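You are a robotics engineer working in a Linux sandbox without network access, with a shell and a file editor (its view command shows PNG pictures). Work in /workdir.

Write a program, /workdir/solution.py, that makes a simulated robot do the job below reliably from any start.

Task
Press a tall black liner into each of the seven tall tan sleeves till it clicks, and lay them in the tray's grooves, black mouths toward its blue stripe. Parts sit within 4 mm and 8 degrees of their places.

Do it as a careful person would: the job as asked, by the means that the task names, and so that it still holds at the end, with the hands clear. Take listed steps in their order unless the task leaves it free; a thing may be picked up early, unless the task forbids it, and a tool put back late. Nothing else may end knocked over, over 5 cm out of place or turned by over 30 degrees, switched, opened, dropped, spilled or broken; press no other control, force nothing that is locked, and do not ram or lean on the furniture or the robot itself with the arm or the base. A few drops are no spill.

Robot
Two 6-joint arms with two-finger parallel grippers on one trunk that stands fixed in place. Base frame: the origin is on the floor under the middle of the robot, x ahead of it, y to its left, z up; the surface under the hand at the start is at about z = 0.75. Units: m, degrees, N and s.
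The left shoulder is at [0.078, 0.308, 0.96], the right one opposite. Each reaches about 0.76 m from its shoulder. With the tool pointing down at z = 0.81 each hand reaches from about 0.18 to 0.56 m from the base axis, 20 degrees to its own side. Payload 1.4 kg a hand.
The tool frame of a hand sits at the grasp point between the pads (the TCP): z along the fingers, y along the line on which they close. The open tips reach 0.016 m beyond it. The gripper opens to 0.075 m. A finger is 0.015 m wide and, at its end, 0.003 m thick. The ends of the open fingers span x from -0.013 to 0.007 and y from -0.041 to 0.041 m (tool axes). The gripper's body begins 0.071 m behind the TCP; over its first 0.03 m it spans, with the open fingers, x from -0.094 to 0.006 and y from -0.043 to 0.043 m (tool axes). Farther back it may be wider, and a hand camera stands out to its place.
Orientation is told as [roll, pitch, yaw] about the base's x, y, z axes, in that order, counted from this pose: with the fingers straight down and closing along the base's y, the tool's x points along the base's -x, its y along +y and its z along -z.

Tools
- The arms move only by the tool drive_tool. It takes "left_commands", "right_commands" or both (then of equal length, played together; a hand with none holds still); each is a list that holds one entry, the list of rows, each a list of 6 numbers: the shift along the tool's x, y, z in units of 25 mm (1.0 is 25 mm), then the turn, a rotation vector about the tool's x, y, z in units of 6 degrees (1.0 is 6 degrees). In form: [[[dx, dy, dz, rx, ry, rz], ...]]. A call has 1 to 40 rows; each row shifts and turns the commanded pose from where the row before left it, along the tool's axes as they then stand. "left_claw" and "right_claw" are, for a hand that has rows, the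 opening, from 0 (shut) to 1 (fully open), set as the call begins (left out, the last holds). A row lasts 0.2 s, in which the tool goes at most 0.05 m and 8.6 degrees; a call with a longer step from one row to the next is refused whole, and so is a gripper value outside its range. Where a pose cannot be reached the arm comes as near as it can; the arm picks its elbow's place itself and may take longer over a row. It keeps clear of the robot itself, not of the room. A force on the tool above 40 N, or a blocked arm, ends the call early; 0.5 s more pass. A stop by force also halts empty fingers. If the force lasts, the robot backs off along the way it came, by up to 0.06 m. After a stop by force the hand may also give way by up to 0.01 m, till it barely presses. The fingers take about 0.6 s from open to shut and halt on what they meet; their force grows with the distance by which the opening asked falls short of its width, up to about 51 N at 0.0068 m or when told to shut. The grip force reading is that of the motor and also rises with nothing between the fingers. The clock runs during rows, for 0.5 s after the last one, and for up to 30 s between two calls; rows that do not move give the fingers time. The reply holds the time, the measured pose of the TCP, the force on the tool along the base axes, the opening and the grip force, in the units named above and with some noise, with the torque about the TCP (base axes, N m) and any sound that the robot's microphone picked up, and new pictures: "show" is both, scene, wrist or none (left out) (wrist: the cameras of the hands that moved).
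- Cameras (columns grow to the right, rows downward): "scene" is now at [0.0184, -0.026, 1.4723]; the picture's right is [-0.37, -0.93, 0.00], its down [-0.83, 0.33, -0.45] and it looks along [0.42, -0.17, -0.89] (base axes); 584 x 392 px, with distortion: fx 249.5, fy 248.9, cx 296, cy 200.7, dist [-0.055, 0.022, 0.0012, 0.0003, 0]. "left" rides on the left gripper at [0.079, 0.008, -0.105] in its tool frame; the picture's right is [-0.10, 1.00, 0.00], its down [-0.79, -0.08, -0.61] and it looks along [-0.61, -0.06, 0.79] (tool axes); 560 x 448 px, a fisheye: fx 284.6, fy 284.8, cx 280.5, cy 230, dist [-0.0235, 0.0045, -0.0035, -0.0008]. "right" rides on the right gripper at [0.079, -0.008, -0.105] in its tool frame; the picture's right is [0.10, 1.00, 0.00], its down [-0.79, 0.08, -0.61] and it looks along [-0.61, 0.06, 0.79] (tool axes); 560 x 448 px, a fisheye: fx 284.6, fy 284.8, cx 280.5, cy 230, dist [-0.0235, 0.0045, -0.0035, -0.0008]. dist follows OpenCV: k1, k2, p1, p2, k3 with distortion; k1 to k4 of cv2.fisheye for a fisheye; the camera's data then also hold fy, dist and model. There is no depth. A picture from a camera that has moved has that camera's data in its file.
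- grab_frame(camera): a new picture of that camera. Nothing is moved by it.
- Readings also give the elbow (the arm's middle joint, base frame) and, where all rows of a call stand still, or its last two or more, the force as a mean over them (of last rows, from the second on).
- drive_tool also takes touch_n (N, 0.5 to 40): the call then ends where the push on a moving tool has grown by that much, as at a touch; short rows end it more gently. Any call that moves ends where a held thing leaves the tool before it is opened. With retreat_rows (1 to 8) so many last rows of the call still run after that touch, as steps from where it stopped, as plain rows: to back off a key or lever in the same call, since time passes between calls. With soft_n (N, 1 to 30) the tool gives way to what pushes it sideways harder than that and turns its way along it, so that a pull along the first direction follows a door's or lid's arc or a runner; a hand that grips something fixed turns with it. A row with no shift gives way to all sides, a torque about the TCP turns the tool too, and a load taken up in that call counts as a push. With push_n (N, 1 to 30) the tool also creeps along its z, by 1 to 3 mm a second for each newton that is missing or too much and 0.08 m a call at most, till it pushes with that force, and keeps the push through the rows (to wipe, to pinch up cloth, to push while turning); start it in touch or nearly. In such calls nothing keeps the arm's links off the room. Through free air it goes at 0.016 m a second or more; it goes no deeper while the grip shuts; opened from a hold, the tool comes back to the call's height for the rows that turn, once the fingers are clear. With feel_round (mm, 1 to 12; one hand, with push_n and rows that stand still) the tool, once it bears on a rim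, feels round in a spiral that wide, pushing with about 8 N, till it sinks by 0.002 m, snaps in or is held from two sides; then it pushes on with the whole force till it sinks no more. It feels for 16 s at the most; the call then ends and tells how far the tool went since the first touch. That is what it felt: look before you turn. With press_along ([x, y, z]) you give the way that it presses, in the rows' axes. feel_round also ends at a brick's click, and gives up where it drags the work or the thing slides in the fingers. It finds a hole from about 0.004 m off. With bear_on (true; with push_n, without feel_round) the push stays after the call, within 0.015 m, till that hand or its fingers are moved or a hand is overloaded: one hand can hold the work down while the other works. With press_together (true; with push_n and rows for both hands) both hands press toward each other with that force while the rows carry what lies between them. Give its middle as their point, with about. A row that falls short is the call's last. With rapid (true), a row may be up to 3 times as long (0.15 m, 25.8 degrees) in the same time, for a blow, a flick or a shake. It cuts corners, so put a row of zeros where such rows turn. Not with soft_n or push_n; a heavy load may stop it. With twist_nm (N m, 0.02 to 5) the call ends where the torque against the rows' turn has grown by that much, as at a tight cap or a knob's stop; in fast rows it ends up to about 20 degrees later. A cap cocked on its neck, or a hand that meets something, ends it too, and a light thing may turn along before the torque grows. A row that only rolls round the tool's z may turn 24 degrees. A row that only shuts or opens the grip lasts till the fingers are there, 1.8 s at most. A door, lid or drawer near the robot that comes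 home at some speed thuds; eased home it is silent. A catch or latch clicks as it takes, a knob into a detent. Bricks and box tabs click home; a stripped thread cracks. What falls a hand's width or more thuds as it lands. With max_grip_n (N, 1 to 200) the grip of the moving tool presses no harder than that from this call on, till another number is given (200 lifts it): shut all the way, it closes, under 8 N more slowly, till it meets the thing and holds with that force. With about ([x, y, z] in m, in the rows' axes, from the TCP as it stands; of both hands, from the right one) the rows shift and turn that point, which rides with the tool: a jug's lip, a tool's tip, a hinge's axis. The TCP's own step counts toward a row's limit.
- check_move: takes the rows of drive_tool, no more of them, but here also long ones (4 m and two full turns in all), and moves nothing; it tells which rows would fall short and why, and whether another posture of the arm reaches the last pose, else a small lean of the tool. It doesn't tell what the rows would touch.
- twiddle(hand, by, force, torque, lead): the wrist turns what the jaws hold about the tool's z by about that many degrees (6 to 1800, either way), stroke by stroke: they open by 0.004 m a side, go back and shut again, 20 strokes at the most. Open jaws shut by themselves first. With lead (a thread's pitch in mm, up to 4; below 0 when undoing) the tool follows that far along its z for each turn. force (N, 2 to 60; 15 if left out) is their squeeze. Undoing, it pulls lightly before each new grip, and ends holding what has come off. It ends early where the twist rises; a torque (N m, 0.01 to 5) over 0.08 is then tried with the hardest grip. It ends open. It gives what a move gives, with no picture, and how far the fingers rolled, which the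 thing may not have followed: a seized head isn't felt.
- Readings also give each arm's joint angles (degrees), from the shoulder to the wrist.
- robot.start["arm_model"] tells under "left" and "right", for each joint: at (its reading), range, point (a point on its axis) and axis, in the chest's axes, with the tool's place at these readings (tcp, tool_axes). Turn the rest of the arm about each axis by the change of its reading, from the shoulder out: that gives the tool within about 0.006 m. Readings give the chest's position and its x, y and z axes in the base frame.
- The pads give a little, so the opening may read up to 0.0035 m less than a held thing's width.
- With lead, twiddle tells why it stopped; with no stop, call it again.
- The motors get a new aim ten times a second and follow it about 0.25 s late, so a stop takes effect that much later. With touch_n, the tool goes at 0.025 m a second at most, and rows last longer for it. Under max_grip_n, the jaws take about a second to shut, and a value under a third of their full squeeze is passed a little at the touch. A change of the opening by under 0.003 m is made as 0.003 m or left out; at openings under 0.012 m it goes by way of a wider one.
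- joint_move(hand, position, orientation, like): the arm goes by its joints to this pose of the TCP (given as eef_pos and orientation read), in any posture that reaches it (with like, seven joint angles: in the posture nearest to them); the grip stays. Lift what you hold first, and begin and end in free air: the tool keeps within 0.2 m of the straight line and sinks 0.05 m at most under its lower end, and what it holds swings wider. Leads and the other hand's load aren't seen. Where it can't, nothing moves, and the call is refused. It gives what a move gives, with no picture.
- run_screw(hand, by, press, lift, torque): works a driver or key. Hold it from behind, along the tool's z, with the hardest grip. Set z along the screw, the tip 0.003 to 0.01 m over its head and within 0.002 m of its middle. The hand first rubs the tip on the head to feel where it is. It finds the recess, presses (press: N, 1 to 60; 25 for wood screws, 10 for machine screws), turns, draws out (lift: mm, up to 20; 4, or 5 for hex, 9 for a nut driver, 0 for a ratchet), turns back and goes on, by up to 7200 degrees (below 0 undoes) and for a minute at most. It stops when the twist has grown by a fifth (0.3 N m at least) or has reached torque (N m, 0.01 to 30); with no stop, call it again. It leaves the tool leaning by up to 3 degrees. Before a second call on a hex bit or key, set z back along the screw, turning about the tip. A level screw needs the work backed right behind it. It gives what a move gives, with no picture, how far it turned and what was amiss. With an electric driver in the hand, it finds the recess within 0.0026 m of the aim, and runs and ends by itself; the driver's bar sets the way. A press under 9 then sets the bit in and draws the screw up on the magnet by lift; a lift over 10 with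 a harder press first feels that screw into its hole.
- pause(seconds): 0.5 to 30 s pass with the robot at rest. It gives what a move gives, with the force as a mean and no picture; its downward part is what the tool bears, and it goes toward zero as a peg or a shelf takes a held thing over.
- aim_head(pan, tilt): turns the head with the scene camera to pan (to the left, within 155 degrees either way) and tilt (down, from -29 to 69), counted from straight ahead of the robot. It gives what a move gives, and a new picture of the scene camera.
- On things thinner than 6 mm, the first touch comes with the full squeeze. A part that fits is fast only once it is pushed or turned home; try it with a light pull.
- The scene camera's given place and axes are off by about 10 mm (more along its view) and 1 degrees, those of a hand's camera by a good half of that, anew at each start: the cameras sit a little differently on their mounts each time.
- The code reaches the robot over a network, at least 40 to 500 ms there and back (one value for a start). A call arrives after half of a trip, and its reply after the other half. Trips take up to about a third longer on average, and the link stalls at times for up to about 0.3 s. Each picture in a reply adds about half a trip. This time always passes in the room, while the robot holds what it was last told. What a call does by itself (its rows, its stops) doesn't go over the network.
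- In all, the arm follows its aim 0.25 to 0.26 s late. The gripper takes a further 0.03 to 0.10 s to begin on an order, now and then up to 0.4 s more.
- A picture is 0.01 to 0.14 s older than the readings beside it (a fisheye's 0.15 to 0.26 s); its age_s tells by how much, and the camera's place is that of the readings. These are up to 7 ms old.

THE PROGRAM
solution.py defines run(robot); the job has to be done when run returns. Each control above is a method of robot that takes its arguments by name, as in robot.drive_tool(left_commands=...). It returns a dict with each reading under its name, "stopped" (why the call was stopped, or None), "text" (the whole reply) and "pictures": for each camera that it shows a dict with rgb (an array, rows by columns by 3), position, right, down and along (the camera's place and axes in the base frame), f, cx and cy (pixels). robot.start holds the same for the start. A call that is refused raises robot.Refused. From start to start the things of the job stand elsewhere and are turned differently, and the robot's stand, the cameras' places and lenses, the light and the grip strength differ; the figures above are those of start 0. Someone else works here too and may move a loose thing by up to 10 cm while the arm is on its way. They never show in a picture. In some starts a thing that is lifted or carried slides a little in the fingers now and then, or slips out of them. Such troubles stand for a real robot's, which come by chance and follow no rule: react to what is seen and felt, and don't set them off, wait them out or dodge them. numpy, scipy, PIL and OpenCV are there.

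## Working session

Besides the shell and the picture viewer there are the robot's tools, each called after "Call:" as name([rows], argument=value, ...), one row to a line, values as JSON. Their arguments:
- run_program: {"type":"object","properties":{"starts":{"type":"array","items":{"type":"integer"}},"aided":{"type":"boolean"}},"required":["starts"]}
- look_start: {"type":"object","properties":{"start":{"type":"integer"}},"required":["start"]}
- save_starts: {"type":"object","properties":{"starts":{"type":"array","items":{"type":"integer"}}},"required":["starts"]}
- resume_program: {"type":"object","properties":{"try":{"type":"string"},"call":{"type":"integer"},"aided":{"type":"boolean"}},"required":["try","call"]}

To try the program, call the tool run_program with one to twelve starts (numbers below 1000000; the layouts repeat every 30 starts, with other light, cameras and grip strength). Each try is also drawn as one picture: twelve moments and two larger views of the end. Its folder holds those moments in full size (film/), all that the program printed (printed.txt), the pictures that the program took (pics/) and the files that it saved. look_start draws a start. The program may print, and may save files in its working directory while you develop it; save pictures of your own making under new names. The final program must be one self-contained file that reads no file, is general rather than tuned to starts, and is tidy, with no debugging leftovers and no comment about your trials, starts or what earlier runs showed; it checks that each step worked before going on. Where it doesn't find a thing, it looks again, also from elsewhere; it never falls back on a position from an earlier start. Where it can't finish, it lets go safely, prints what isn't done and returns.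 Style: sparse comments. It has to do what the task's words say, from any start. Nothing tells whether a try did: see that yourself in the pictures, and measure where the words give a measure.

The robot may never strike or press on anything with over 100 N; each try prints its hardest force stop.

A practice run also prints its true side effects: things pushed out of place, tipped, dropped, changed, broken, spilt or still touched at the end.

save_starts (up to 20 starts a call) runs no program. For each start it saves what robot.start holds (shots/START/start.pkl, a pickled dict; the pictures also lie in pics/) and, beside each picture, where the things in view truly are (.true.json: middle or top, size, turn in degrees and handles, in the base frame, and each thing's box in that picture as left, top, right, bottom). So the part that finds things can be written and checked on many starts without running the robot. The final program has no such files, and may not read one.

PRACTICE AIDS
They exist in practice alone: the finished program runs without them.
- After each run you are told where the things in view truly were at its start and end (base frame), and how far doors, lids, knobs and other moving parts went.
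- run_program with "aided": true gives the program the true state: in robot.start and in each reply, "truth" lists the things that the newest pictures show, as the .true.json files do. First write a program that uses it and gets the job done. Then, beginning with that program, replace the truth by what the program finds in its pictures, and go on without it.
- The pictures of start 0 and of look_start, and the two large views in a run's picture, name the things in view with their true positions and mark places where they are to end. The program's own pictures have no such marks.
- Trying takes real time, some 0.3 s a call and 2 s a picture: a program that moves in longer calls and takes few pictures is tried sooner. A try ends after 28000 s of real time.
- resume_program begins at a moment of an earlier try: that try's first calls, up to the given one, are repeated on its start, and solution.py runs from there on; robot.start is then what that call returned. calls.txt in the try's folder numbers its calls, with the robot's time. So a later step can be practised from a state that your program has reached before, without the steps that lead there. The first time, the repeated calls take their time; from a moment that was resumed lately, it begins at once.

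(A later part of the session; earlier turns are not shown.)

```bash
cd /workdir; cat src/m6_hand.py dev/harness.py dev/common.py dev/x10.py dev/x12.py; cat dev/lib.py dev/sumup.sh
```

```text
# ---------------------------------------------------------------- grips and places

SPREADS = 0.012, 0.007
ROLLS = np.array([0, -7, 7, -15, 15, -24, 24, -33, 33]) * DEG
TURNS = np.arange(0, 360, 10) * DEG
TILT = 16 * DEG
REGRASP = 2.5


def side_grip(slant, flip, along, depth):
    """The tool's pose in a part's frame. slant is 0 from the mouth and 90 from the side; with flip 1 the camera
    is on the mouth's side; the fingertips lie at along and reach depth beyond the axis."""
    z = -np.array([np.sin(slant * DEG), 0, np.cos(slant * DEG)])
    R = np.stack([np.cross(flip * EY, z), flip * EY, z], 1)
    tips = FINGER_END[::2] @ R.T
    return pose(R, [-depth - tips[:, 0].min(), 0, along - tips[:, 2].mean()])


def on_pad(grip, points):
    x, _, z = carried(inverse(grip), points).T
    return (x < 0.007) & (z < 0.016) & (x - z > -0.02)


class Grips:
    """Tool poses in a part's frame, what each costs, and the width between the fingers."""

    def __init__(self, poses, costs, width):
        self.poses, self.costs, self.width = np.array(poses), np.array(costs), width


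def grips_for(shape, tight):
    depth = 0.001 if tight else 0.0045 if shape is CASE else 0.0065
    spine, flange = grid([0], [0], np.arange(-0.026, 0.0261, 0.001)), grid([-0.007, 0, 0.007], [0], [0.023, 0.027])
    poses, costs = [], []
    for slant, flip, along in grid([0, 15, 30, 45, 52, 60, 70, 80, 90, 100, 110, 120, 130, 150], [-1, 1], [-0.01, 0.007, 0.016]):
        grip = side_grip(slant, flip, along, depth)
        contact = on_pad(grip, spine).sum()
        if contact > 4 and not (shape is LINER and on_pad(grip, flange).any() and 30 < slant):
            poses.append(grip)
            costs.append(np.exp(-contact / 8) + 15 * abs(along))
    ends = [pose(np.stack([np.cross(flip * UP, -EX), flip * UP, -EX], 1), [0.016 - depth, 0.0015 * flip, 0]) for flip in (-1, 1)]
    return Grips(poses, costs, 2 * shape.waist), Grips(ends, [1.2, 1.2], 2 * shape.half)


def grip_of(held):
    y = np.cross(held.axis, -UP) if abs(held.axis[1]) > 0.7 else EY - held.axis[1] * held.axis
    y = unit(y) * (1 if np.cross(y, held.axis)[2] < 0 else -1)
    return inverse(pose(np.stack([np.cross(y, held.axis), y, held.axis], 1), held.centre))


def nearest_stance(part, grip, T):
    """The tool pose for this grip whose turn about the part's axis is most like T's."""
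    frame = frame_of(part.axis, part.centre)
    M = (inverse(frame) @ T @ inverse(grip))[:2, :2]
    return frame @ pose(about(UP, np.arctan2(M[1, 0] - M[0, 1], M[0, 0] + M[1, 1]))) @ grip


def tipped(T, pivot, angle):
    """Tool poses turned about their own y, through a point."""
    R = rot(angle * T[..., :3, 1])
    return pose(R, pivot - turned(R, pivot)) @ T


class Place:
    """Where a part can go. With a fixture it is given in that one's frame; depth is that of a hole."""

    def __init__(self, part, fixture=None, depth=0):
        self.local, self.fixture, self.depth = part, fixture, depth

    def part(self):
        return self.local.moved(self.fixture.frame() if self.fixture else np.eye(4))


class Planner(Team):
    def rate(self, arm, parts, grips, spread=SPREADS[0], depth=0, rolls=ROLLS):
        """For each of these parts, which all stand or all lie, and each grip: the best stance and its cost."""
        turns = TURNS if parts[0].stands() else rolls
        frames = np.array([frame_of(part.axis, part.centre) for part in parts])
        T = frames[:, None, None] @ pose(about(UP, turns)) @ grips.poses[:, None]
        opening, skip = min(grips.width + spread, JAW), parts[:1]
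        cost = arm.appraise(T, opening, skip) + (not parts[0].stands()) * np.abs(turns)
        steepness = unit(turned(T, arm.mount()[:3, 3]))[..., 2]
        cost += (2 if depth else 0.5) * (1 - steepness)
        if depth:
            ok = np.isfinite(cost) & (np.abs(T[..., 2, 1]) < 0.3)
            ok[ok] = np.isfinite(arm.appraise(shifted(T[ok], -0.003 * UP), grips.width))
            entries = self.entries(arm, T[ok], parts[0], depth, opening)
            cost[ok] += entries.min(0, initial=np.inf) / 2 + 2 * np.exp(-arm.joints_for(T[ok])[1] / 0.03)
            cost[~ok] = np.inf
        best = cost.argmin(-1)[..., None]
        return np.take_along_axis(cost, best, -1)[..., 0], np.take_along_axis(T, best[..., None, None], 2)[:, :, 0]

    def entries(self, arm, T, part, depth, opening):
        """The costs of coming into a hole tilted the one way and the other."""
        tip = part.at(-part.shape.half)
        return np.array([arm.appraise(shifted(tipped(T, tip, angle), (depth - 0.006) * UP), opening, rise=0.035)
                         for angle in (-TILT, TILT)])

    def rate_places(self, arm, places, grips):
        if not places:
            return np.zeros((0, len(grips.poses))), np.zeros((0, len(grips.poses), 4, 4))
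        return self.rate(arm, [place.part() for place in places], grips, 0.009, places[0].depth, ROLLS[:3])

    def layovers(self, shape, standing):
        """Free places on the mat, those for lying and those for standing along given axes, with what each costs."""
        room, lying, upright = self.room, [], []
        points = grid(np.arange(0.24, 0.6, 0.012), np.arange(-0.5, 0.4, 0.012), [TABLE + 0.012])
        space = room.space(points)
        score = np.where(space > 0.026, np.minimum(space, 0.06) - 0.08 * norm(points[:, :2] - room.nest.where[:2]), -np.inf)
        for _ in range(14):
            if np.isinf(score.max()):
                break
            spot = points[np.argmax(score)]
            score[norm(points - spot) < 0.055] = -np.inf
            lying += [shape.resting(spot, axis, TABLE) for axis in heading(TURNS[::2])]
            upright += [shape.resting(spot, axis, TABLE) for axis in standing]
        for parts in (lying, upright):
            space = np.array([room.space(part.at(np.array([-0.02, 0, 0.02]))).min() for part in parts])
            if np.any(space > 0.024):
                yield [part for part, s in zip(parts, space) if s > 0.024], np.exp((0.024 - space[space > 0.024]) / 0.012)

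    def detours(self, shape, places):
        """Layovers from which the places can be reached, with the costs of the rest of the way from each."""
        families = [(arm, grips, grips.costs + self.rate_places(arm, places, grips)[0].min(0, initial=np.inf))
                    for arm in self.arms for grips in grips_for(shape, False)]
        for parts, cost in self.layovers(shape, [UP] * (shape is SLEEVE)):
            onward = np.full(len(parts), 30.0)
            for arm, grips, final in families:
                useful = np.argsort(final)[:min(10, np.isfinite(final).sum())]
                if len(useful):
                    some = Grips(grips.poses[useful], final[useful], grips.width)
                    onward = np.minimum(onward, np.min(self.rate(arm, parts, some, rolls=ROLLS[:1])[0] + some.costs, 1))
            best = np.argsort(onward + cost)[:6 if parts[0].stands() else 50]
            yield [parts[k] for k in best], (onward + cost)[best] + REGRASP

    def ways(self, arm, grips, places, detours):
        """For each grip, the cheapest place or layover that it reaches: cost, place and stance."""
        options = [(places, *self.rate_places(arm, places, grips))]
        for parts, onward in detours:
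            cost, T = self.rate(arm, parts, grips, 0.009, rolls=ROLLS[:1])
            options.append(([Place(part) for part in parts], cost + onward[:, None], T))
        where = [place for option in options for place in option[0]]
        cost, T = (np.concatenate([option[k] for option in options]) for k in (1, 2))
        return [(cost[k, g], where[k], T[k, g]) for g, k in enumerate(cost.argmin(0))]

    def choose(self, parts, places):
        """The part, arm and grip with which one of the places is best reached."""
        detours, plans = list(self.detours(parts[0].shape, places)), []
        for tight, spread in enumerate(SPREADS):
            for arm in self.arms:
                for grips in grips_for(parts[0].shape, tight):
                    rated = [self.rate(arm, [part], grips, spread) for part in parts]
                    cost = np.array([cost[0] + grips.costs + part.failures * self.rng.uniform(0.5, 3, len(grips.costs))
                                     for part, (cost, _) in zip(parts, rated)])
                    useful = np.flatnonzero(np.isfinite(cost.min(0)))
                    if len(useful):
                        ways = self.ways(arm, Grips(grips.poses[useful], 0, grips.width), places, detours)
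                        for g, k, (onward, _, _) in zip(useful, cost.argmin(0)[useful], ways):
                            plans.append((cost[k, g] + onward + 3 * tight,
                                          (arm, parts[k], grips.poses[g], rated[k][1][0, g], grips.width, spread)))
            if plans and min(cost for cost, _ in plans) < 15:
                break
        cost, plan = min(plans, key=lambda plan: plan[0], default=(np.inf, None))
        if np.isinf(cost):
            raise Trouble(f'no {parts[0].shape.name} can be reached')
        return cost, plan


# ---- dev only
import pickle, time, traceback, os, copy
np.set_printoptions(suppress=True, precision=2, linewidth=200)


_L = []
class Logged:
    def __init__(self, robot, first=0):
        _L[:] = [self]
        self.r, self.start, self.Refused, self.n = robot, robot.start, robot.Refused, first
        self.log = [('start', {}, self.strip(robot.start))]
        self.truth, self.looks, self.first = robot.start.get('truth'), {}, first

    def strip(self, rep):
        return dict(rep, pictures={c: {k: v for k, v in p.items() if k != 'rgb'} for c, p in (rep.get('pictures') or {}).items()})

    def __getattr__(self, name):
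        def call(**k):
            self.n += 1
            rep = getattr(self.r, name)(**k)
            self.log.append((name, k, self.strip(rep)))
            if rep.get('pictures') and 'truth' in rep: self.truth = rep['truth']
            return rep
        return call

    def save(self):
        pickle.dump(self.log, open('log.pkl', 'wb')); pickle.dump(self.looks, open('looks.pkl', 'wb'))


def dump(team):
    P = lambda p: p and (p.shape.name, {k: v for k, v in vars(p).items() if k != 'shape'})
    C, room = team.calibration, team.room
    return dict(arms=[(a.errors, a.nominal_mount, a.slack, P(a.held), a.shoulder) for a in team.arms], C=(C.mean, C.covariance, C.latest),
                where=[f.where for f in [*room.fixtures, room.dish]], parts=[P(p) for p in room.parts], mat=room.mat, clutter=room.clutter,
                rng=team.rng.bit_generator.state, more=([(a.width, a.lag) for a in team.arms], room.cases, set(team.sounds)))


def restore(team, d):
    def P(x):
        if not x: return None
        p = Part(globals()[x[0].upper()], x[1]['centre'], x[1]['axis']); vars(p).update(x[1]); return p
    for a, (e, m, s, h, sh) in zip(team.arms, d['arms']): a.errors, a.nominal_mount, a.slack, a.held, a.shoulder = e, m, s, P(h), sh
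    C, room = team.calibration, team.room
    C.mean, C.covariance, C.latest = d['C']; C.ready = True
    for f, w in zip([*room.fixtures, room.dish], d['where']): f.where = w
    room.parts, room.mat, room.clutter = [P(p) for p in d['parts']], d['mat'], d['clutter']
    team.rng.bit_generator.state = d['rng']
    if 'more' in d:
        for a, (w, l) in zip(team.arms, d['more'][0]): a.width, a.lag = w, l
        room.cases = d['more'][1]; team.sounds.update(d['more'][2])


def checkpoint(team, L):
    pickle.dump(dump(team), open(f'state{L.n}.pkl', 'wb'))


_out = open('out.txt', 'w', buffering=1)
_print = print
def print(*a): _print(*a, file=_out)
def report_error(): _out.write(traceback.format_exc()); _print(traceback.format_exc()[-400:])
def note(*a):
    print(f'[{_L[0].n if _L else 0}]', *[np.round(x, 2).tolist() if isinstance(x, (float, np.ndarray, tuple)) else x for x in a])
def fmt(x): return np.round(x, 2)


def resumed(robot, run, call, start=0):
    L = Logged(robot, call)
    L.start = pickle.load(open(f'/workdir/shots/{start}/start.pkl', 'rb'))
    team = Job(L); restore(team, pickle.load(open(f'/workdir/runs/{run}/state{call}.pkl', 'rb')))
    for a in team.arms: a.reply = dict(robot.start, pictures={})
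    return L, team


def choose(team, arm, part, target, grips, gap=0.012, skip2=()):
    opening = 2 * part.shape.waist + gap
    A, B = stances(part, grips), stances(target, grips)
    a, b = arm.appraise(A, opening, (part,)), arm.appraise(B, opening - 0.004, skip2 + (part,))
    total = a.min(1) + b.min(1)
    print('plan', fmt(a.min(1)), fmt(b.min(1)))
    g = np.argmin(total)
    return grips[g], A[g, a[g].argmin()], opening, total[g]


def to_target(team, arm, target, skip=(), hover=HOVER):
    B = stances(target, grip_of(arm.held))
    b = arm.appraise(B, arm.opening() + 0.008, skip)
    print('place cost', b.min())
    assert np.isfinite(b.min())
    T = B[b.argmin()]
    team.travel(arm, arm.joints_for(shifted(T, hover * UP))[0], pace=0.7, look=True)
    return T


def tell(L, team, what, at=(0.43, -0.09), r=0.03):
    for t in L.truth:
        if norm(np.array(t['centre'][:2]) - at) < r: print('   truth', what, t['name'], t['centre'], 'tilt', t['tilt'], 'yaw', t['yaw'], t['foot_top_z'])


def overlay(view, parts, fixtures, name, centre, half=70, k=4):
    img = cv2.resize(view.rgb.clip(0, 255).astype(np.uint8), None, fx=k, fy=k, interpolation=cv2.INTER_CUBIC)
    img = (255 * (img / 255.) ** 0.75).astype(np.uint8)
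    img[cv2.resize(view.unmasked, None, fx=k, fy=k) < 0.5, 2] //= 2
    def dots(p, c):
        for u in view.pixels(p): cv2.circle(img, tuple(np.round((u + 0.5) * k - 0.5).astype(int).tolist()), 2, c, -1)
    for p in parts:
        o = p.shape.outline(p.centre, p.axis, view.T[:3, 3]); dots(o[0], (0, 255, 0))
    for f in fixtures: dots(carried(f.frame(), f.points), (255, 0, 0))
    u, v = (view.pixels(centre[None])[0] * k).astype(int)
    img = cv2.copyMakeBorder(img, *[half * k] * 4, 0)[v:v + 2 * half * k, u:u + 2 * half * k]
    cv2.imwrite(name + '.png', img[::-1, ::-1, ::-1])


def stereo(team, arm, name=None):
    a = team.look(arm); b = team.look(arm.other); a.place()
    part = arm.held.moved(a.tool)
    r = part.fit([a, b], team.room.hider(), np.array([.005, .005, .005, .1, .1, .1]), reaches=(0.004, 0.002, 0.001))
    held = part.moved(inverse(a.tool))
    print('stereo', fmt(r), 'held', held.centre * 1e3, held.axis * 100, 'was', arm.held.centre * 1e3, arm.held.axis * 100, 'tip', (part.at(-part.shape.half) - team.room.nest.frame()[:3, 3]) * 1e3)
    arm.held = held
    if name:
        for v in (a, b): overlay(v, [part], team.room.fixtures, f'{name}_{v.arm.side}', part.at(-0.02))
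    return a, b


def spy(team, L):
    """prints what the truth says of each part that has moved"""
    step, look, last = team.step, team.look, []
    def report():
        new = []
        for t in L.truth or []:
            if ('tall' in t['name'] or 'tray' in t['name'] or 'rack' in t['name']):
                if not any(u['name'] == t['name'] and norm(np.subtract(u['centre'], t['centre'])) < 0.0025 for u in last):
                    if last: print('      truth', t['name'][-6:], t['centre'], 'tilt', t['tilt'], 'yaw', t['yaw'])
                    new.append(t)
        last.extend(new)
    def spied():
        report()
        checkpoint(team, L); print(f'--- step at call {L.n} clock {team.right.reply["clock"]} cpu {time.process_time():.0f}')
        return step()
    def looked(arm):
        d = copy.deepcopy(dict(dump(team), mat=None, clutter=None))
        view = look(arm); L.looks[L.n] = arm.side, d
        return view
    team.step, team.look = spied, looked
    survey = team.survey
    def surveyed():
        survey()
        print('surveyed', team.room.cases, [(p.shape.name[0], *np.round(p.centre[:2] * 1e3).astype(int).tolist()) for p in team.room.parts])
    team.survey = surveyed


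def run(robot):
    if robot.start['clock'] > 0:
        L, team = resumed(robot, *RESUME)
    else:
        L = Logged(robot); team = Job(L)
    spy(team, L)
    try:
        team.work(UNSURE)
        team.wind_up()
        print('finished', team.finished(), 'calls', L.n, 'clock', team.right.reply['clock'], 'cpu', time.process_time())
    except Exception:
        report_error()
    L.save()


def spy(team, L):
    """prints what the truth says of each part that has moved"""
    step, look, last = team.step, team.look, []
    def report():
        new = []
        for t in L.truth or []:
            if ('tall' in t['name'] or 'tray' in t['name'] or 'rack' in t['name']):
                if not any(u['name'] == t['name'] and norm(np.subtract(u['centre'], t['centre'])) < 0.0025 for u in last):
                    if last: print('      truth', t['name'][-6:], t['centre'], 'tilt', t['tilt'], 'yaw', t['yaw'])
                    new.append(t)
        last.extend(new)
    def spied():
        report()
        checkpoint(team, L); print(f'--- step at call {L.n} clock {team.right.reply["clock"]} cpu {time.process_time():.0f}')
        return step()
    def looked(arm):
        d = copy.deepcopy(dict(dump(team), mat=None, clutter=None))
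        view = look(arm); L.looks[L.n] = arm.side, d
        return view
    team.step, team.look = spied, looked
    survey = team.survey
    def surveyed():
        survey()
        print('surveyed', team.room.cases, [(p.shape.name[0], *np.round(p.centre[:2] * 1e3).astype(int).tolist()) for p in team.room.parts])
    team.survey = surveyed


def run(robot):
    if robot.start['clock'] > 0:
        L, team = resumed(robot, *RESUME)
    else:
        L = Logged(robot); team = Job(L)
    spy(team, L); inject(team, L, robot)
    try:
        team.work(UNSURE)
        team.wind_up()
        print('finished', team.finished(), 'calls', L.n, 'clock', team.right.reply['clock'], 'cpu', time.process_time())
    except Exception:
        report_error()
    L.save()


def inject(team, L, robot):
    """faults for practice: drops, and wrong beliefs in place of slides and of things that were moved"""
    rng = np.random.default_rng(int(abs(robot.start['right_eef_pos'][0] * 1e4 + robot.start['left_eef_pos'][1] * 1e7)))
    room, choose, hover, step = team.room, team.choose, team.hover, team.step
    drive = L.drive_tool
    def dropping(**k):
        for arm in team.arms:
            rows = k.get(arm.side + '_commands', [[]])[0]
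            if arm.held and len(rows) > 9 and arm.tool()[2, 3] > TABLE + 0.04 and rng.random() < DROPS:
                n = rng.integers(1, len(rows) - 3)
                r = drive(**{arm.side + '_commands': [rows[:n]]})
                print(f'[{L.n}] INJECT drop {arm.held.shape.name} at', r[arm.side + '_eef_pos'])
                drive(**{arm.side + '_commands': [rows[n:]], arm.side + '_claw': min(1, (arm.width + 0.012) / JAW)})
                return drive(**{**k, arm.side + '_commands': [rest_rows(2)], arm.side + '_claw': 0})
        return drive(**k)
    L.drive_tool = dropping
    def chosen(parts, places):
        cost, plan = choose(parts, places); part = plan[1]
        if not room.in_nest(part) and not room.within(room.tray, part.centre) and rng.random() < MOVES:
            was = part.moved()
            for _ in range(40):
                spot = was.centre + heading(rng.uniform(0, 7)) * rng.uniform(0.01, 0.1)
                part.take_pose(part.shape.resting(spot, about(UP, rng.uniform(-0.5, 0.5)) @ was.axis, room.floor(spot)))
                if room.distance(part.at(np.linspace(-0.02, 0.02, 5)) + 0.01 * UP, (part,)).min() > 0.018:
                    try:
                        result = choose([part], places)
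                    except Trouble:
                        continue
                    print(f'[{L.n}] INJECT move {part.shape.name}', fmt((was.centre - part.centre) * 1e3))
                    return result
            part.take_pose(was)
        return cost, plan
    team.choose = chosen
    def stepping():
        arm = team.holder()
        if arm and arm.width < 0.04 and rng.random() < SLIDING_P:
            h = arm.held; d = rng.choice([-1, 1]) * rng.uniform(0.003, 0.01); a = rng.uniform(-15, 15) * DEG * (rng.random() < 0.6)
            R = about(EY, a); c = np.array([0, 0, 0.01])
            h.centre, h.axis = c + R @ (h.centre + d * h.axis - c), R @ h.axis
            print(f'[{L.n}] INJECT slide {h.shape.name}', round(d * 1e3, 1), round(a / DEG))
        elif rng.random() < SHIFTS:
            f = [room.tray, room.tray, room.rack, room.dish][rng.integers(4)]
            for _ in range(60):
                if f.where is None: break
                new = f.where + np.r_[heading(rng.uniform(0, 7))[:2] * rng.uniform(0.01, 0.1), rng.uniform(-0.15, 0.15)]
                riders = [p for p in room.parts if room.within(f, p.centre)]
                rim = carried(f.frame(new), grid(np.linspace(-1, 1, 15) * f.half[0], np.linspace(-1, 1, 9) * f.half[1], [0]))
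                if rim[:, 0].min() > 0.17 and not any(room.within(g, rim).any() for g in [*room.fixtures, room.dish] if g is not f) \
                        and all(p.distance(rim * [1, 1, 0] + p.centre[2] * UP).min() > 0 for p in room.parts if p not in riders):
                    M = f.frame(new) @ inverse(f.frame())
                    for p in riders: p.take_pose(p.moved(M))
                    print(f'[{L.n}] INJECT shift', ['tray', 'rack', 'nest', 'dish'][[*room.fixtures, room.dish].index(f)], fmt((f.where - new) * [1e3, 1e3, 57]))
                    if f is not room.dish: team.calibration.mean[team.calibration.slots(f)] += new - f.where
                    f.where = new
                    break
        return step()
    team.step = stepping


DROPS, MOVES, SLIDING_P, SHIFTS = 0.03, 0.07, 0.12, 0.03
import sys,pickle,glob,time,json
src=''.join(open(f).read() for f in sorted(glob.glob('/workdir/src/m*.py')))
open('/tmp/joined.py','w').write(src)
exec(compile(src,'/tmp/joined.py','exec'))
np.set_printoptions(suppress=True,precision=2,linewidth=200)
from sheet import sheet
def truth(s):
    th=[]
    for c in ['scene','right','left']:
        for t in json.load(open(f'/workdir/shots/{s}/pics/000_{c}.true.json'))['things']:
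            if not any(u['name']==t['name'] and u['centre']==t['centre'] for u in th): th.append(t)
    return th
_h=open('/workdir/dev/harness.py').read()
exec(_h[:_h.index("_out = open")]); exec(open('/workdir/dev/common.py').read())
fmt=lambda x: np.round(x,2)
VERBOSE=[0]
def note(*a):
    if VERBOSE[0]: print(*[np.round(x, 2).tolist() if isinstance(x, (float, np.ndarray, tuple)) else x for x in a])
class Dummy:
    def __init__(s,start): s.start=start; s.Refused=RuntimeError
def load_team(state,start=0,reply=None,cls=None):
    team=(cls or Job)(Dummy(pickle.load(open(f'/workdir/shots/{start}/start.pkl','rb')))); restore(team,pickle.load(open(f'/workdir/runs/{state}','rb')))
    if reply:
        for a in team.arms: a.reply=reply
    return team
def log_of(run): return pickle.load(open(glob.glob(f'/workdir/runs/{run}*/log.pkl')[0],'rb'))
def full_log(run):
    """the log with the pictures put back"""
    d=glob.glob(f'/workdir/runs/{run}*')[0]; log=log_of(run)
    metas=[(f,json.load(open(f))) for f in sorted(glob.glob(d+'/pics/*.json')) if 'true' not in f]
    for n,k,r in log:
        for c,p in r['pictures'].items():
            for f,m in metas:
                if f.endswith(c+'.json') and np.allclose(m['position'],p['position'],atol=1e-6) and abs(m.get('age_s',0)-p.get('age_s',0))<1e-6:
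                    p['rgb']=cv2.imread(f[:-4]+'png')[...,::-1].copy()
    return log
def show(view,parts=(),fixtures=(),k=2):
    img=cv2.resize(view.rgb.clip(0,255).astype(np.uint8),None,fx=k,fy=k,interpolation=cv2.INTER_CUBIC)
    img[cv2.resize(view.free,None,fx=k,fy=k)<.5,2]//=2
    def dots(p,c):
        for u in view.pixels(p): cv2.circle(img,tuple(np.round((u+.5)*k-.5).astype(int).tolist()),max(1,k//2),c,-1)
    for p in parts:
        o=p.shape.outline(p.centre,p.axis,view.T[:3,3]); dots(o[0],(0,255,0))
    for f in fixtures:
        if f.where is not None: dots(carried(f.frame(),f.points),(255,0,0))
    return img[::-1,::-1]
def survey_of(run):
    """team, views and truth of a run of x1"""
    d=glob.glob(f'/workdir/runs/{run}')[0]; s=int(d.split('start')[-1])
    log=full_log(run); st=sorted(glob.glob(d+'/state*.pkl'),key=lambda f:int(f.split('state')[-1][:-4]))[0]
    start=dict(log[0][2]); team=Job(Dummy(start)); restore(team,pickle.load(open(st,'rb')))
    views=[]
    for side,i,slack in pickle.load(open(d+'/views.pkl','rb')):
        arm=getattr(team,side)
        for a in team.arms: a.reply=log[i][2]
        v=View(arm,log[i][2],arm.other.pieces()); v.slack=slack; v.place(); views.append(v)
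    return team,views,all_truth(log)
def all_truth(log):
    th=[]
    for n,k,r in log:
        for t in r.get('truth') or []:
            if not any(u['name']==t['name'] and norm(np.subtract(u['centre'],t['centre']))<.004 for u in th): th.append(t)
    return th
def to_true(room,th):
    """rigid motion from the program's frame to the true one"""
    a,b=[],[]
    for f,n in((room.tray,'striped'),(room.rack,'liner rack')):
        t=[t for t in th if t['name'].startswith(n)][-1]
        for s in(-1,1):
            p=f.where[:2]+s*.1*heading(f.where[2])[:2]; d=heading(t['yaw']*DEG)[:2]; d=d*np.sign(d@heading(f.where[2])[:2])
            a.append(p); b.append(np.array(t['centre'][:2])+s*.1*d)
    a,b=np.array(a),np.array(b); A,B=a-a.mean(0),b-b.mean(0)
    R=about(UP,np.arctan2(np.sum(A[:,0]*B[:,1]-A[:,1]*B[:,0]),np.sum(A*B)))
    return pose(R,np.r_[b.mean(0)-R[:2,:2]@a.mean(0),0])
def compare(room,th,verbose=True):
    T=to_true(room,th); out=[]
    for t in th:
        if 'tall' not in t['name']: continue
        ps=[p.moved(T) for p in room.parts if (p.shape is LINER)==('liner' in t['name'])]
        p=min(ps,key=lambda p:norm(p.centre-t['centre']))
        e=(p.centre-t['centre'])*1e3
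        ang=(np.degrees(np.arctan2(p.axis[1],p.axis[0]))-t['yaw']+180)%360-180 if t['tilt']>45 else 0
        out.append((t['name'][-6:],np.abs(e).max(),ang,np.degrees(np.arccos(p.axis[2]))-t['tilt']))
    return out
class Run:
    """replays the looks of a run of x10"""
    def __init__(s,name):
        s.dir=glob.glob(f'/workdir/runs/{name}')[0]; s.start=int(s.dir.split('start')[-1])
        s.log=pickle.load(open(s.dir+'/log.pkl','rb')); s.looks=pickle.load(open(s.dir+'/looks.pkl','rb'))
        s.first=int(open(s.dir+'/out.txt').read().split('[')[1].split(']')[0])-1 if s.log[0][2]['clock']>0 else 0
        s.files={}
        for f in glob.glob(s.dir+'/pics/*.json'):
            if 'true' not in f:
                m=json.load(open(f)); s.files[(f.split('_')[-1][:-5],tuple(np.round(m['position'],5)),round(m.get('age_s',0),3))]=f[:-4]+'png'
        s.states=sorted(int(f.split('state')[-1][:-4]) for f in glob.glob(s.dir+'/state*.pkl'))
        s.begin=s.log[0][2] if not s.first else pickle.load(open(f'/workdir/shots/{s.start}/start.pkl','rb'))
    def reply(s,n):
        r=dict(s.log[n-s.first][2]); r['pictures']={c:dict(p,rgb=cv2.imread(s.files[c,tuple(np.round(p['position'],5)),round(p.get('age_s',0),3)])[...,::-1].copy()) for c,p in r['pictures'].items()}
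        return r
    def state(s,n):
        n=max([k for k in s.states if k<=n] or s.states[:1]); return pickle.load(open(f'{s.dir}/state{n}.pkl','rb'))
    def team(s,n):
        team=Job(Dummy(s.begin)); st=s.state(n)
        restore(team,dict(copy.deepcopy(s.looks[n][1]),mat=st['mat'],clutter=st['clutter']) if n in s.looks else st)
        for a in team.arms: a.reply=s.reply(n)
        return team
    def at(s,n):
        team=s.team(n); arm=getattr(team,s.looks[n][0]); v=VERBOSE[0]; VERBOSE[0]=0; view=team.look(arm); VERBOSE[0]=v
        return team,arm,view
    def truth(s,n): return s.log[n-s.first][2].get('truth') or []
    def latest(s,n,name):
        for k in [*range(n,s.first-1,-1),*range(n,s.first+len(s.log))]:
            for t in s.truth(k):
                if t['name'].startswith(name): return t
    def to_true(s,room,n): return to_true(room,[s.latest(n,'striped'),s.latest(n,'liner rack')])
def crop(v,parts,hid,k=3,half=75,centre=None,fixtures=()):
    img=cv2.resize(v.rgb.clip(0,255).astype(np.uint8),None,fx=k,fy=k,interpolation=cv2.INTER_CUBIC); img=(255*(img/255.)**.8).astype(np.uint8)
    dots=[(u,(255,0,0),1) for f in fixtures for u in v.pixels(carried(f.frame(),f.points))]
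    for p in parts:
        pts,seen,found,pix,_=p.marks(v,3,hid)
        dots+=[(u,(0,255,0),2) for u in v.pixels(pts[seen])]+[(u,(255,0,255),1) for u in pix[found]]
    for u,c,r in dots: cv2.circle(img,tuple(np.round((u+.5)*k-.5).astype(int).tolist()),r,c,-1)
    u,w=np.clip((v.pixels((parts[0].centre if centre is None else centre)[None])[0]*k).astype(int),0,[560*k,448*k])
    return cv2.copyMakeBorder(img,*[half*k]*4,0)[w:w+2*half*k,u:u+2*half*k][::-1,::-1]
#!/bin/sh
for d in /workdir/runs/$1*; do echo "== $(basename $d): picks $(grep -c '] closed' $d/out.txt) snaps $(grep -c "pressed.*snap" $d/out.txt) surveys $(grep -c ^surveyed $d/out.txt) $(grep ^finished $d/out.txt | cut -c1-36)"
awk '/^\[[0-9]+\]/{n=$1} /^[A-Za-z]/ && !/^surveyed|^finished|^All/{print n " " $0} /\] INJECT/{print $0}' $d/out.txt | uniq -f1 | sed 's/; looking again//;s/the //g;s/INJECT/*/;s/ in fingers//;s/something on table has been moved/MOVED/;s/did not get where it was sent/SHORT/;s/is not where it was/ABSENT/;s/ at \[.*//;s/\[ */[/g;s/\.[0-9]* */ /g' | cut -c1-60 | tr '\n' ';'; echo; done
```

```bash
cd /workdir/runs/031_start2005; grep -v '] look\|^--- \|] down\|] closed' out.txt | awk '/^\[(9[5-9][0-9]|1[0-2][0-9][0-9])\]/{p=1} p' | cut -c1-190 | head -90
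```

```text
[950] confirmed sleeve [1.0, 0.96] [0.06, -0.36, 0.16] 6.44 6.44 
[957] held 1.0 [0.64, 1.0] [12.55, 0.08, 14.23] [0.94, 0.0, 0.35] 6.44
      truth sleeve [0.297, 0.14, 0.816] tilt 99 yaw 94.0
      truth  liner [0.293, 0.139, 0.815] tilt 99 yaw 63.0
[957] deliver 5.75 [396.0, 64.0, 761.5] [0.17, 0.98, 0.0] [-49.1, 62.26, -26.24, 65.25, 15.56, 51.02]
[958] held 1.0 [0.64, 1.0] [12.55, 0.08, 14.23] [0.94, 0.0, 0.35] 6.44
[959] held 1.0 [0.64, 1.0] [12.55, 0.08, 14.23] [0.94, 0.0, 0.35] 6.44
[965] confirmed sleeve [1.0, 1.0] [-0.61, -1.43, 0.29] 6.44 6.44 
[965] INJECT move sleeve [-15.15 -35.06   0.29]
[965] fetch 2.17 left sleeve [410.54, 97.63, 761.5] [0.19, 0.98, 0.0] grip [-0.79, -0.0, -0.62] [10.42, 0.0, 24.67] 0.02 [-17.91, 38.7, 15.36, 30.05, -37.87, 83.22]
[966] not confirmed [0.83, 0.0] [-2588.239990234375, 3260.0]
the sleeve is not where it was; looking again
surveyed 6 [('c', 281, 8), ('c', 282, 185), ('c', 281, 52), ('c', 284, 228), ('c', 396, 61), ('s', 284, 272), ('c', 327, -154)]
[992] fetch 2.25 right case [327.04, -154.41, 762.2] [-0.51, 0.86, 0.01] grip [-0.98, -0.0, 0.17] [11.95, 0.0, 2.74] 0.02 [15.3, 30.39, 31.34, 32.7, 9.98, 74.43]
[994] confirmed case [1.0, 0.78] [-0.29, 0.25, 0.15] 1.66 2.33 
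[1000] held 0.71 [0.58, 0.71] [-5.3, -0.03, 9.54] [0.98, -0.0, 0.18] 2.33
      truth sleeve [0.329, -0.16, 0.807] tilt 90 yaw 30.0
      truth  liner [0.325, -0.154, 0.806] tilt 91 yaw 29.0
[1000] deliver 1.77 [281.76, 96.28, 769.5] [-1.0, 0.01, 0.0] [53.32, 63.94, -35.23, 68.39, 8.34, 53.13]
[1001] held 0.71 [0.58, 0.71] [-5.3, -0.03, 9.54] [0.98, -0.0, 0.18] 2.33
[1002] held 0.71 [0.58, 0.71] [-5.3, -0.03, 9.54] [0.98, -0.0, 0.18] 2.33
[1009] confirmed case [0.86, 0.94] [0.2, 0.04, 0.09] 2.33 2.99 
      truth sleeve [0.285, 0.094, 0.766] tilt 90 yaw 89.0
      truth  liner [0.278, 0.094, 0.765] tilt 90 yaw 89.0
[1009] fetch 2.27 left case [395.64, 61.04, 762.21] [-0.17, -0.98, -0.02] grip [-0.94, -0.0, 0.34] [11.9, 0.0, -16.88] 0.02 [-20.95, 39.58, 17.49, 28.27, -18.68, -99.87]
[1011] confirmed case [1.0, 0.76] [-0.15, 0.16, 0.11] 1.8 1.82 
[1019] held 0.74 [0.68, 0.74] [10.9, 0.17, 16.72] [0.94, 0.0, 0.34] 1.82
[1019] deliver 1.23 [281.67, 140.04, 769.5] [-1.0, 0.01, 0.0] [-26.65, 42.96, 10.34, 54.02, -8.57, -23.18]
[1020] held 0.74 [0.68, 0.74] [10.9, 0.17, 16.72] [0.94, 0.0, 0.34] 1.82
[1021] held 0.96 [0.68, 0.96] [10.9, 0.17, 16.72] [0.94, 0.0, 0.34] 1.82
[1027] confirmed case [1.0, 0.79] [0.2, -0.08, 0.18] 1.82 2.41 
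      truth sleeve [0.285, 0.138, 0.766] tilt 90 yaw -91.0
      truth  liner [0.289, 0.138, 0.766] tilt 90 yaw -91.0
[1027] fetch 9.89 left sleeve [282.32, 271.76, 765.93] [-1.0, 0.01, 0.0] grip [-0.98, -0.0, 0.17] [15.45, 0.0, 2.74] 0.02 [-6.63, 26.36, 35.56, 37.46, -0.41, -4.28]
[1028] confirmed sleeve [0.87, 0.85] [0.73, 0.33, 0.0] 0.98 0.98 
[1034] held 0.47 [0.57, 0.47] [-3.98, 0.0, 13.55] [0.99, 0.0, 0.17] 0.31
      truth sleeve [0.285, 0.271, 0.81] tilt 90 yaw 89.0
      truth  liner [0.281, 0.271, 0.81] tilt 90 yaw -92.0
[1034] deliver 5.18 [396.0, 28.0, 761.5] [0.17, 0.98, 0.0] [-47.58, 57.33, -21.87, 58.73, 7.48, 53.86]
[1035] held 0.53 [0.57, 0.59] [-3.98, 0.0, 13.55] [-0.99, -0.0, -0.17] 0.36
the sleeve is held the other way round
[1035] INJECT slide sleeve -8.0 2
      truth sleeve [0.398, 0.024, 0.796] tilt 90 yaw -10.0
      truth  liner [0.399, 0.028, 0.796] tilt 90 yaw 171.0
[1035] deliver 5.17 [312.0, -92.0, 761.5] [0.77, 0.64, 0.0] [-49.71, 53.46, -15.24, 50.17, -7.71, -87.98]
[1037] held 0.29 [0.7, 0.29] [4.07, -0.0, 14.72] [-0.99, -0.0, -0.13] 1.02
[1038] held 0.24 [0.7, 0.24] [4.07, -0.0, 14.72] [-0.99, -0.0, -0.13] 1.69
[1046] confirmed sleeve [1.0, 0.7] [4.2, 4.95, -0.02] 1.69 2.36 
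      truth sleeve [0.317, -0.089, 0.762] tilt 90 yaw 129.0
      truth  liner [0.313, -0.092, 0.762] tilt 90 yaw -50.0
[1046] fetch 2.12 left sleeve [316.2, -87.05, 761.48] [0.77, 0.64, -0.01] grip [-0.79, -0.0, -0.62] [10.42, 0.0, 24.67] 0.02 [-46.08, 55.41, -17.42, 54.29, -38.92, 97.25]
[1048] confirmed sleeve [1.0, 0.9] [-1.0, -0.72, 0.3] 2.36 1.78 
[1054] held 0.92 [0.5, 0.92] [-13.32, 0.06, 21.94] [0.78, 0.0, -0.62] 1.19
      truth sleeve [0.317, -0.089, 0.807] tilt 90 yaw 130.0
      truth  liner [0.314, -0.092, 0.807] tilt 90 yaw -49.0
[1054] deliver 0.51 [479.0, 63.27, 787.0] [0.0, 0.0, 1.0] [-50.69, 50.18, 7.22, 18.54, 50.52, 106.5]
[1055] held 1.0 [0.5, 1.0] [-13.32, 0.06, 21.94] [0.78, 0.0, -0.62] 0.52
[1056] held 1.0 [0.42, 0.36] [-13.32, 0.06, 21.94] [-0.78, -0.0, 0.62] 0.14
the sleeve is held the other way round
      truth sleeve [0.485, 0.062, 0.805] tilt 165 yaw 178.0
      truth  liner [0.484, 0.061, 0.801] tilt 165 yaw 14.0
[1056] deliver 0.49 [312.0, -152.0, 779.0] [0.0, 0.0, -1.0] [-43.36, 64.99, -22.03, 42.26, -52.22, -93.29]
[1058] held 0.36 [0.46, 0.92] [-12.25, 0.19, 22.01] [-0.78, -0.0, 0.63] 0.81
[1059] held 0.92 [0.46, 0.92] [-12.25, 0.19, 22.01] [-0.78, -0.0, 0.63] 1.48
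[1065] confirmed sleeve [1.0, 0.67] [-0.17, -4.95, 0.04] 1.48 2.14 
      truth sleeve [0.312, -0.158, 0.782] tilt 180 yaw 20.0
      truth  liner [0.312, -0.158, 0.777] tilt 180 yaw -145.0
[1065] fetch 6.6 right sleeve [311.83, -156.95, 779.04] [0.0, 0.01, -1.0] grip [-0.87, -0.0, 0.5] [9.36, 0.0, -19.3] 0.02 [2.3, 22.15, 50.39, 14.76, 60.43, -85.44]
[1067] confirmed sleeve [1.0, 0.63] [0.15, 7.85, 0.02] 2.14 2.14 
[1074] held 0.67 [0.64, 0.67] [10.12, 0.2, 16.85] [0.87, 0.0, 0.5] 2.14
      truth sleeve [0.31, -0.158, 0.828] tilt 179 yaw 20.0
      truth  liner [0.31, -0.158, 0.823] tilt 179 yaw -145.0
[1074] deliver 5.52 [312.0, -212.0, 761.5] [-0.17, 0.98, 0.0] [-9.96, 34.41, 38.33, 30.38, 27.68, 66.91]
[1076] held 0.72 [0.64, 0.72] [10.12, 0.2, 16.85] [0.87, 0.0, 0.5] 2.14
[1077] held 0.72 [0.64, 0.72] [10.12, 0.2, 16.85] [0.87, 0.0, 0.5] 2.14
[1083] confirmed sleeve [1.0, 1.0] [-5.32, -1.83, 0.21] 2.14 2.14 
      truth sleeve [0.306, -0.217, 0.762] tilt 90 yaw -170.0
      truth  liner [0.305, -0.213, 0.762] tilt 90 yaw 10.0
[1083] INJECT move sleeve [-90.26   8.51   0.21]
[1083] fetch 2.09 left sleeve [396.95, -222.34, 761.5] [-0.24, 0.97, 0.0] grip [-0.79, -0.0, -0.62] [10.42, 0.0, 24.67] 0.02 [-55.12, 62.38, -28.33, 17.36, -13.39, 17.51]
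[1085] not confirmed [1.0, 0.0] [-3275.0, 3276.0]
the sleeve is not where it was; looking again
surveyed 6 [('c', 281, 8), ('c', 282, 184), ('c', 281, 52), ('c', 283, 228), ('c', 281, 96), ('c', 281, 140), ('s', 307, -214)]
[1110] fetch 2.55 right sleeve [307.24, -213.62, 762.21] [0.18, -0.98, -0.01] grip [-0.71, -0.0, -0.71] [9.76, 0.0, 17.25] 0.02 [-3.61, 27.7, 40.6, 37.41, 43.46, -109.89]
[1112] confirmed sleeve [1.0, 0.89] [-0.68, 0.29, 0.22] 2.51 1.85 
[1118] held 0.92 [0.55, 0.92] [-5.11, 0.04, 18.09] [0.7, 0.01, -0.71] 1.18
      truth sleeve [0.308, -0.219, 0.809] tilt 90 yaw -171.0
[1118] deliver 0.99 [479.0, 63.27, 787.0] [0.0, 0.0, 1.0] [56.66, 64.33, -24.98, 39.43, -43.46, -108.33]
[1119] held 1.0 [0.55, 1.0] [-5.11, 0.04, 18.09] [0.7, 0.01, -0.71] 0.51
[1120] held 1.0 [0.46, 0.27] [-5.11, 0.04, 18.09] [-0.7, -0.01, 0.71] 0.15
```

```bash
cd /workdir/runs/031_start2005; grep -v '] look\|^--- \|] down\|] closed' out.txt | awk '/^\[(6[5-9][0-9]|[7-9][0-9][0-9])\]/{p=1} /^\[9[5-9][0-9]\]/{p=0} p' | cut -c1-170 | head -90
```

```text
[656] held 0.88 [0.47, 0.88] [-8.53, 0.22, 15.5] [0.79, 0.0, -0.61] 4.93
[656] INJECT slide liner 4.5 -8
      truth  liner [0.323, -0.253, 0.81] tilt 88 yaw 21.0
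[656] deliver 0.8 [479.09, 63.29, 827.3] [0.0, 0.0, 1.0] [-51.92, 57.71, -10.1, 42.57, 60.03, 88.66]
[657] held 0.0 [0.54, 0.0] [-5.26, 0.22, 12.04] [0.87, 0.0, -0.5] 4.93
[658] held 0.0 [0.54, 0.0] [-5.26, 0.22, 12.04] [0.87, 0.0, -0.5] 4.93
[665] entry [-5.39, -0.19, 6.0] [-5.04, -0.74, -3.15] [3.86, -0.01, -6.59] [-4.04, -1.75, -6.98] [-5.08, -2.83, -7.6]
[667] held 0.0 [0.54, 0.0] [-5.26, 0.22, 12.04] [0.87, 0.0, -0.5] 4.93
[674] entry [-4.79, -0.93, 5.88] [-4.86, -1.26, -1.29] [5.05, 0.25, -5.5] [-2.62, -2.08, -6.53] [-3.45, -2.24, -7.42]
[676] held 0.2 [0.44, 0.88] [-6.39, 0.44, 11.33] [0.8, 0.01, -0.59] 4.93
the liner slid in the fingers
      truth  liner [0.484, 0.064, 0.844] tilt 11 yaw -125.0
[676] deliver 0.64 [479.1, 63.29, 827.3] [0.0, 0.0, 1.0] [-50.76, 54.4, -8.63, 42.03, 53.65, 90.86]
[677] held 0.75 [0.44, 0.75] [-6.39, 0.44, 11.33] [0.8, 0.01, -0.59] 4.93
[678] held 0.75 [0.44, 0.75] [-6.39, 0.44, 11.33] [0.8, 0.01, -0.59] 4.93
[684] INJECT drop liner at [0.4837, 0.0579, 0.853]
the liner slipped out of the left hand; looking again
surveyed 5 [('s', 442, 257), ('l', 419, -133), ('c', 281, 8), ('c', 282, 271), ('c', 283, 183), ('s', 294, 141), ('c', 281, 51)]
[712] fetch 1.78 left sleeve [441.77, 256.83, 765.87] [-0.97, 0.25, -0.01] grip [-0.71, -0.0, -0.71] [9.76, 0.0, 17.25] 0.02 [-4.38, 22.74, 56.62, -35.76, -7.19, 8.43]
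[713] confirmed sleeve [1.0, 1.0] [1.42, 1.52, 0.37] 5.79 6.46 
[719] held 1.0 [0.55, 1.0] [-7.5, 0.12, 19.36] [0.71, 0.0, -0.71] 7.12
      truth sleeve [0.446, 0.254, 0.811] tilt 90 yaw -106.0
[719] deliver 0.23 [479.01, 63.27, 787.0] [0.0, 0.0, 1.0] [-49.78, 55.74, -8.46, 39.9, 45.13, 92.23]
[721] arrived [-8.35, -4.21, -24.18]
the left hand did not get where it was sent; looking again
[722] arrived [-7.8, -2.69, 19.52]
the left hand did not get where it was sent; looking again
surveyed 5 [('l', 419, -133), ('c', 281, 8), ('c', 282, 183), ('s', 294, 142), ('c', 281, 52), ('s', 282, 272)]
[740] INJECT slide sleeve -8.6 0
      truth sleeve [0.285, 0.399, 1.014] tilt 55 yaw -65.0
[740] deliver 0.22 [479.01, 63.27, 787.0] [0.0, 0.0, 1.0] [-11.36, 55.91, -9.94, 42.49, -45.15, -89.98]
[742] arrived [-7.21, -8.92, -14.55]
the left hand did not get where it was sent; looking again
[743] arrived [-0.41, 5.53, 9.52]
surveyed 5 [('l', 419, -133), ('c', 282, 8), ('c', 283, 183), ('s', 294, 144), ('c', 281, 52), ('s', 284, 270)]
      truth sleeve [0.278, 0.392, 1.025] tilt 59 yaw -65.0
[761] deliver 0.51 [479.01, 63.27, 787.0] [0.0, 0.0, 1.0] [-11.71, 48.72, 5.04, 24.37, -44.12, -104.57]
[763] arrived [-6.9, 9.96, -15.76]
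the left hand did not get where it was sent; looking again
surveyed 5 [('l', 419, -133), ('c', 281, 8), ('c', 282, 183), ('s', 293, 143), ('c', 281, 52), ('s', 283, 270), ('s', 480, 15)]
      truth sleeve [0.481, 0.012, 0.773] tilt 113 yaw -145.0
      truth sleeve [0.274, 0.395, 1.041] tilt 55 yaw -63.0
      truth  liner [0.481, 0.007, 0.771] tilt 112 yaw 160.0
[782] deliver 1.05 [479.01, 63.26, 787.0] [0.0, 0.0, 1.0] [-11.62, 65.1, -28.4, 61.52, -44.39, -76.2]
[784] held 0.1 [0.5, 0.1] [-13.6, 0.09, 25.45] [0.71, 0.0, -0.71] 7.43
[785] held 0.1 [0.5, 0.1] [-13.6, 0.09, 25.45] [0.71, 0.0, -0.71] 7.72
[791] INJECT drop sleeve at [0.4757, 0.0482, 0.8194]
the sleeve slipped out of the left hand; looking again
surveyed 5 [('l', 419, -133), ('c', 282, 8), ('c', 282, 183), ('s', 294, 141), ('c', 281, 51), ('s', 283, 271), ('s', 480, 15), ('s', 481, 84)]
      truth sleeve [0.482, 0.081, 0.78] tilt 90 yaw 1.0
[818] fetch 2.65 left sleeve [481.4, 83.84, 780.73] [-0.01, 1.0, -0.04] grip [-0.71, -0.0, -0.71] [9.76, 0.0, 26.25] 0.02 [-13.91, 44.25, 4.53, 25.26, -45.89, 70.73]
[819] confirmed sleeve [1.0, 0.96] [-0.16, 0.34, 0.09] 0.35 1.02 
[826] held 0.8 [0.5, 0.8] [-11.27, 0.1, 25.19] [0.7, 0.01, -0.72] 1.69
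      truth sleeve [0.484, 0.08, 0.821] tilt 90 yaw 2.0
[826] deliver 1.05 [479.01, 63.27, 787.0] [0.0, 0.0, 1.0] [-11.71, 64.91, -28.31, 61.33, -43.33, -76.52]
[828] held 0.7 [0.5, 0.7] [-11.27, 0.1, 25.19] [0.7, 0.01, -0.72] 2.35
[829] held 0.8 [0.5, 0.8] [-11.27, 0.1, 25.19] [0.7, 0.01, -0.72] 3.02
[833] INJECT drop sleeve at [0.4791, 0.0608, 0.8151]
[836] entry [-4.27, -0.16, 4.59] [-4.36, 0.77, 1.38] [-0.44, 0.69, -1.89] [2.15, -0.25, -11.04] [1.52, -0.18, -11.53]
[839] confirmed sleeve [0.6, 1.0] [0.01, 0.07, -0.1] 0.3 0.65 
[839] fetch 8.95 right liner [419.31, -133.41, 760.33] [-0.06, 1.0, 0.04] grip [-1.0, -0.0, -0.0] [9.5, 1.5, 0.0] 0.05 [23.67, 37.51, 15.21, 23.6, -3.31, 20.09]
[841] confirmed liner [1.0, 0.64] [0.93, -0.17, 0.07] 6.86 7.17 
[848] held 1.0 [0.57, 1.0] [0.41, 0.02, 9.96] [-0.0, 1.0, -0.0] 7.17
      truth  liner [0.419, -0.136, 0.804] tilt 88 yaw -94.0
[848] deliver 5.67 [324.0, -152.0, 760.5] [0.17, 0.98, 0.04] [23.35, 31.49, 26.9, 31.99, 1.42, 33.14]
[849] held 1.0 [0.57, 1.0] [0.41, 0.02, 9.96] [-0.0, 1.0, -0.0] 7.17
[850] held 1.0 [0.57, 1.0] [0.41, 0.02, 9.96] [-0.0, 1.0, -0.0] 7.17
[857] confirmed liner [1.0, 1.0] [-1.09, -0.33, -0.17] 7.17 7.62 
      truth  liner [0.322, -0.155, 0.76] tilt 88 yaw -18.0
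[857] fetch 2.0 left liner [322.91, -152.33, 760.33] [0.18, 0.98, 0.04] grip [-0.79, -0.0, -0.62] [10.42, 0.0, 15.67] 0.02 [-54.81, 48.73, -3.3, 15.52, -25.73, 40.53]
[859] confirmed liner [1.0, 0.93] [-0.99, 0.14, -0.16] 7.62 8.4 
[865] held 0.88 [0.45, 0.88] [-6.08, 0.12, 17.47] [0.8, -0.0, -0.6] 8.4
      truth  liner [0.322, -0.156, 0.806] tilt 88 yaw -18.0
[865] deliver 0.54 [479.02, 63.3, 827.3] [0.0, 0.0, 1.0] [-50.99, 46.04, 7.1, 22.8, 51.86, 106.4]
[867] held 0.41 [0.45, 0.82] [-7.67, 0.23, 17.29] [0.83, 0.01, -0.56] 8.4
[868] held 0.71 [0.45, 0.71] [-7.67, 0.23, 17.29] [0.83, 0.01, -0.56] 8.4
[875] entry [-5.07, -0.08, 5.18] [-5.15, 2.85, 2.54] [3.71, 0.68, -2.48] [0.27, 0.85, -10.02] [-0.76, 1.77, -14.44]
[878] confirmed case [0.62, 0.94] [0.33, 0.09, 0.38] 0.3 0.97 
[880] confirmed case [0.75, 0.71] [-0.03, 0.18, 0.54] 0.97 1.63 
[891] pressed 20 [0.8, 0.1, 20.7] {'snap'}
[893] fetch 7.44 left case [479.31, 63.54, 789.21] [0.0, 0.01, 1.0] grip [-0.71, -0.0, -0.71] [11.76, 0.0, 17.25] 0.02 [-11.09, 66.61, -29.07, 61.29, -44.8, -75.3]
[894] confirmed case [0.56, 1.0] [-0.27, -0.27, 0.27] 1.63 2.3 
[901] held 0.93 [0.62, 0.93] [-1.92, 0.22, 19.82] [0.72, 0.0, -0.7] 2.3
[901] deliver 5.57 [396.0, 64.0, 761.5] [0.17, 0.98, 0.0] [-22.48, 37.34, 19.88, 20.18, -43.18, 74.47]
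[903] held 1.0 [0.62, 1.0] [-1.92, 0.22, 19.82] [0.72, 0.0, -0.7] 2.3
[904] held 1.0 [0.62, 1.0] [-1.92, 0.22, 19.82] [0.72, 0.0, -0.7] 2.3
[911] confirmed case [1.0, 1.0] [-1.56, -1.74, 0.41] 2.3 2.97 
      truth sleeve [0.395, 0.059, 0.762] tilt 90 yaw -10.0
      truth  liner [0.396, 0.064, 0.762] tilt 90 yaw -10.0
[911] fetch 2.06 left case [394.44, 62.26, 761.91] [0.17, 0.99, -0.01] grip [-0.94, -0.0, 0.34] [11.9, 0.0, 0.12] 0.02 [-47.41, 58.59, -20.15, 61.79, 15.05, 52.61]
```

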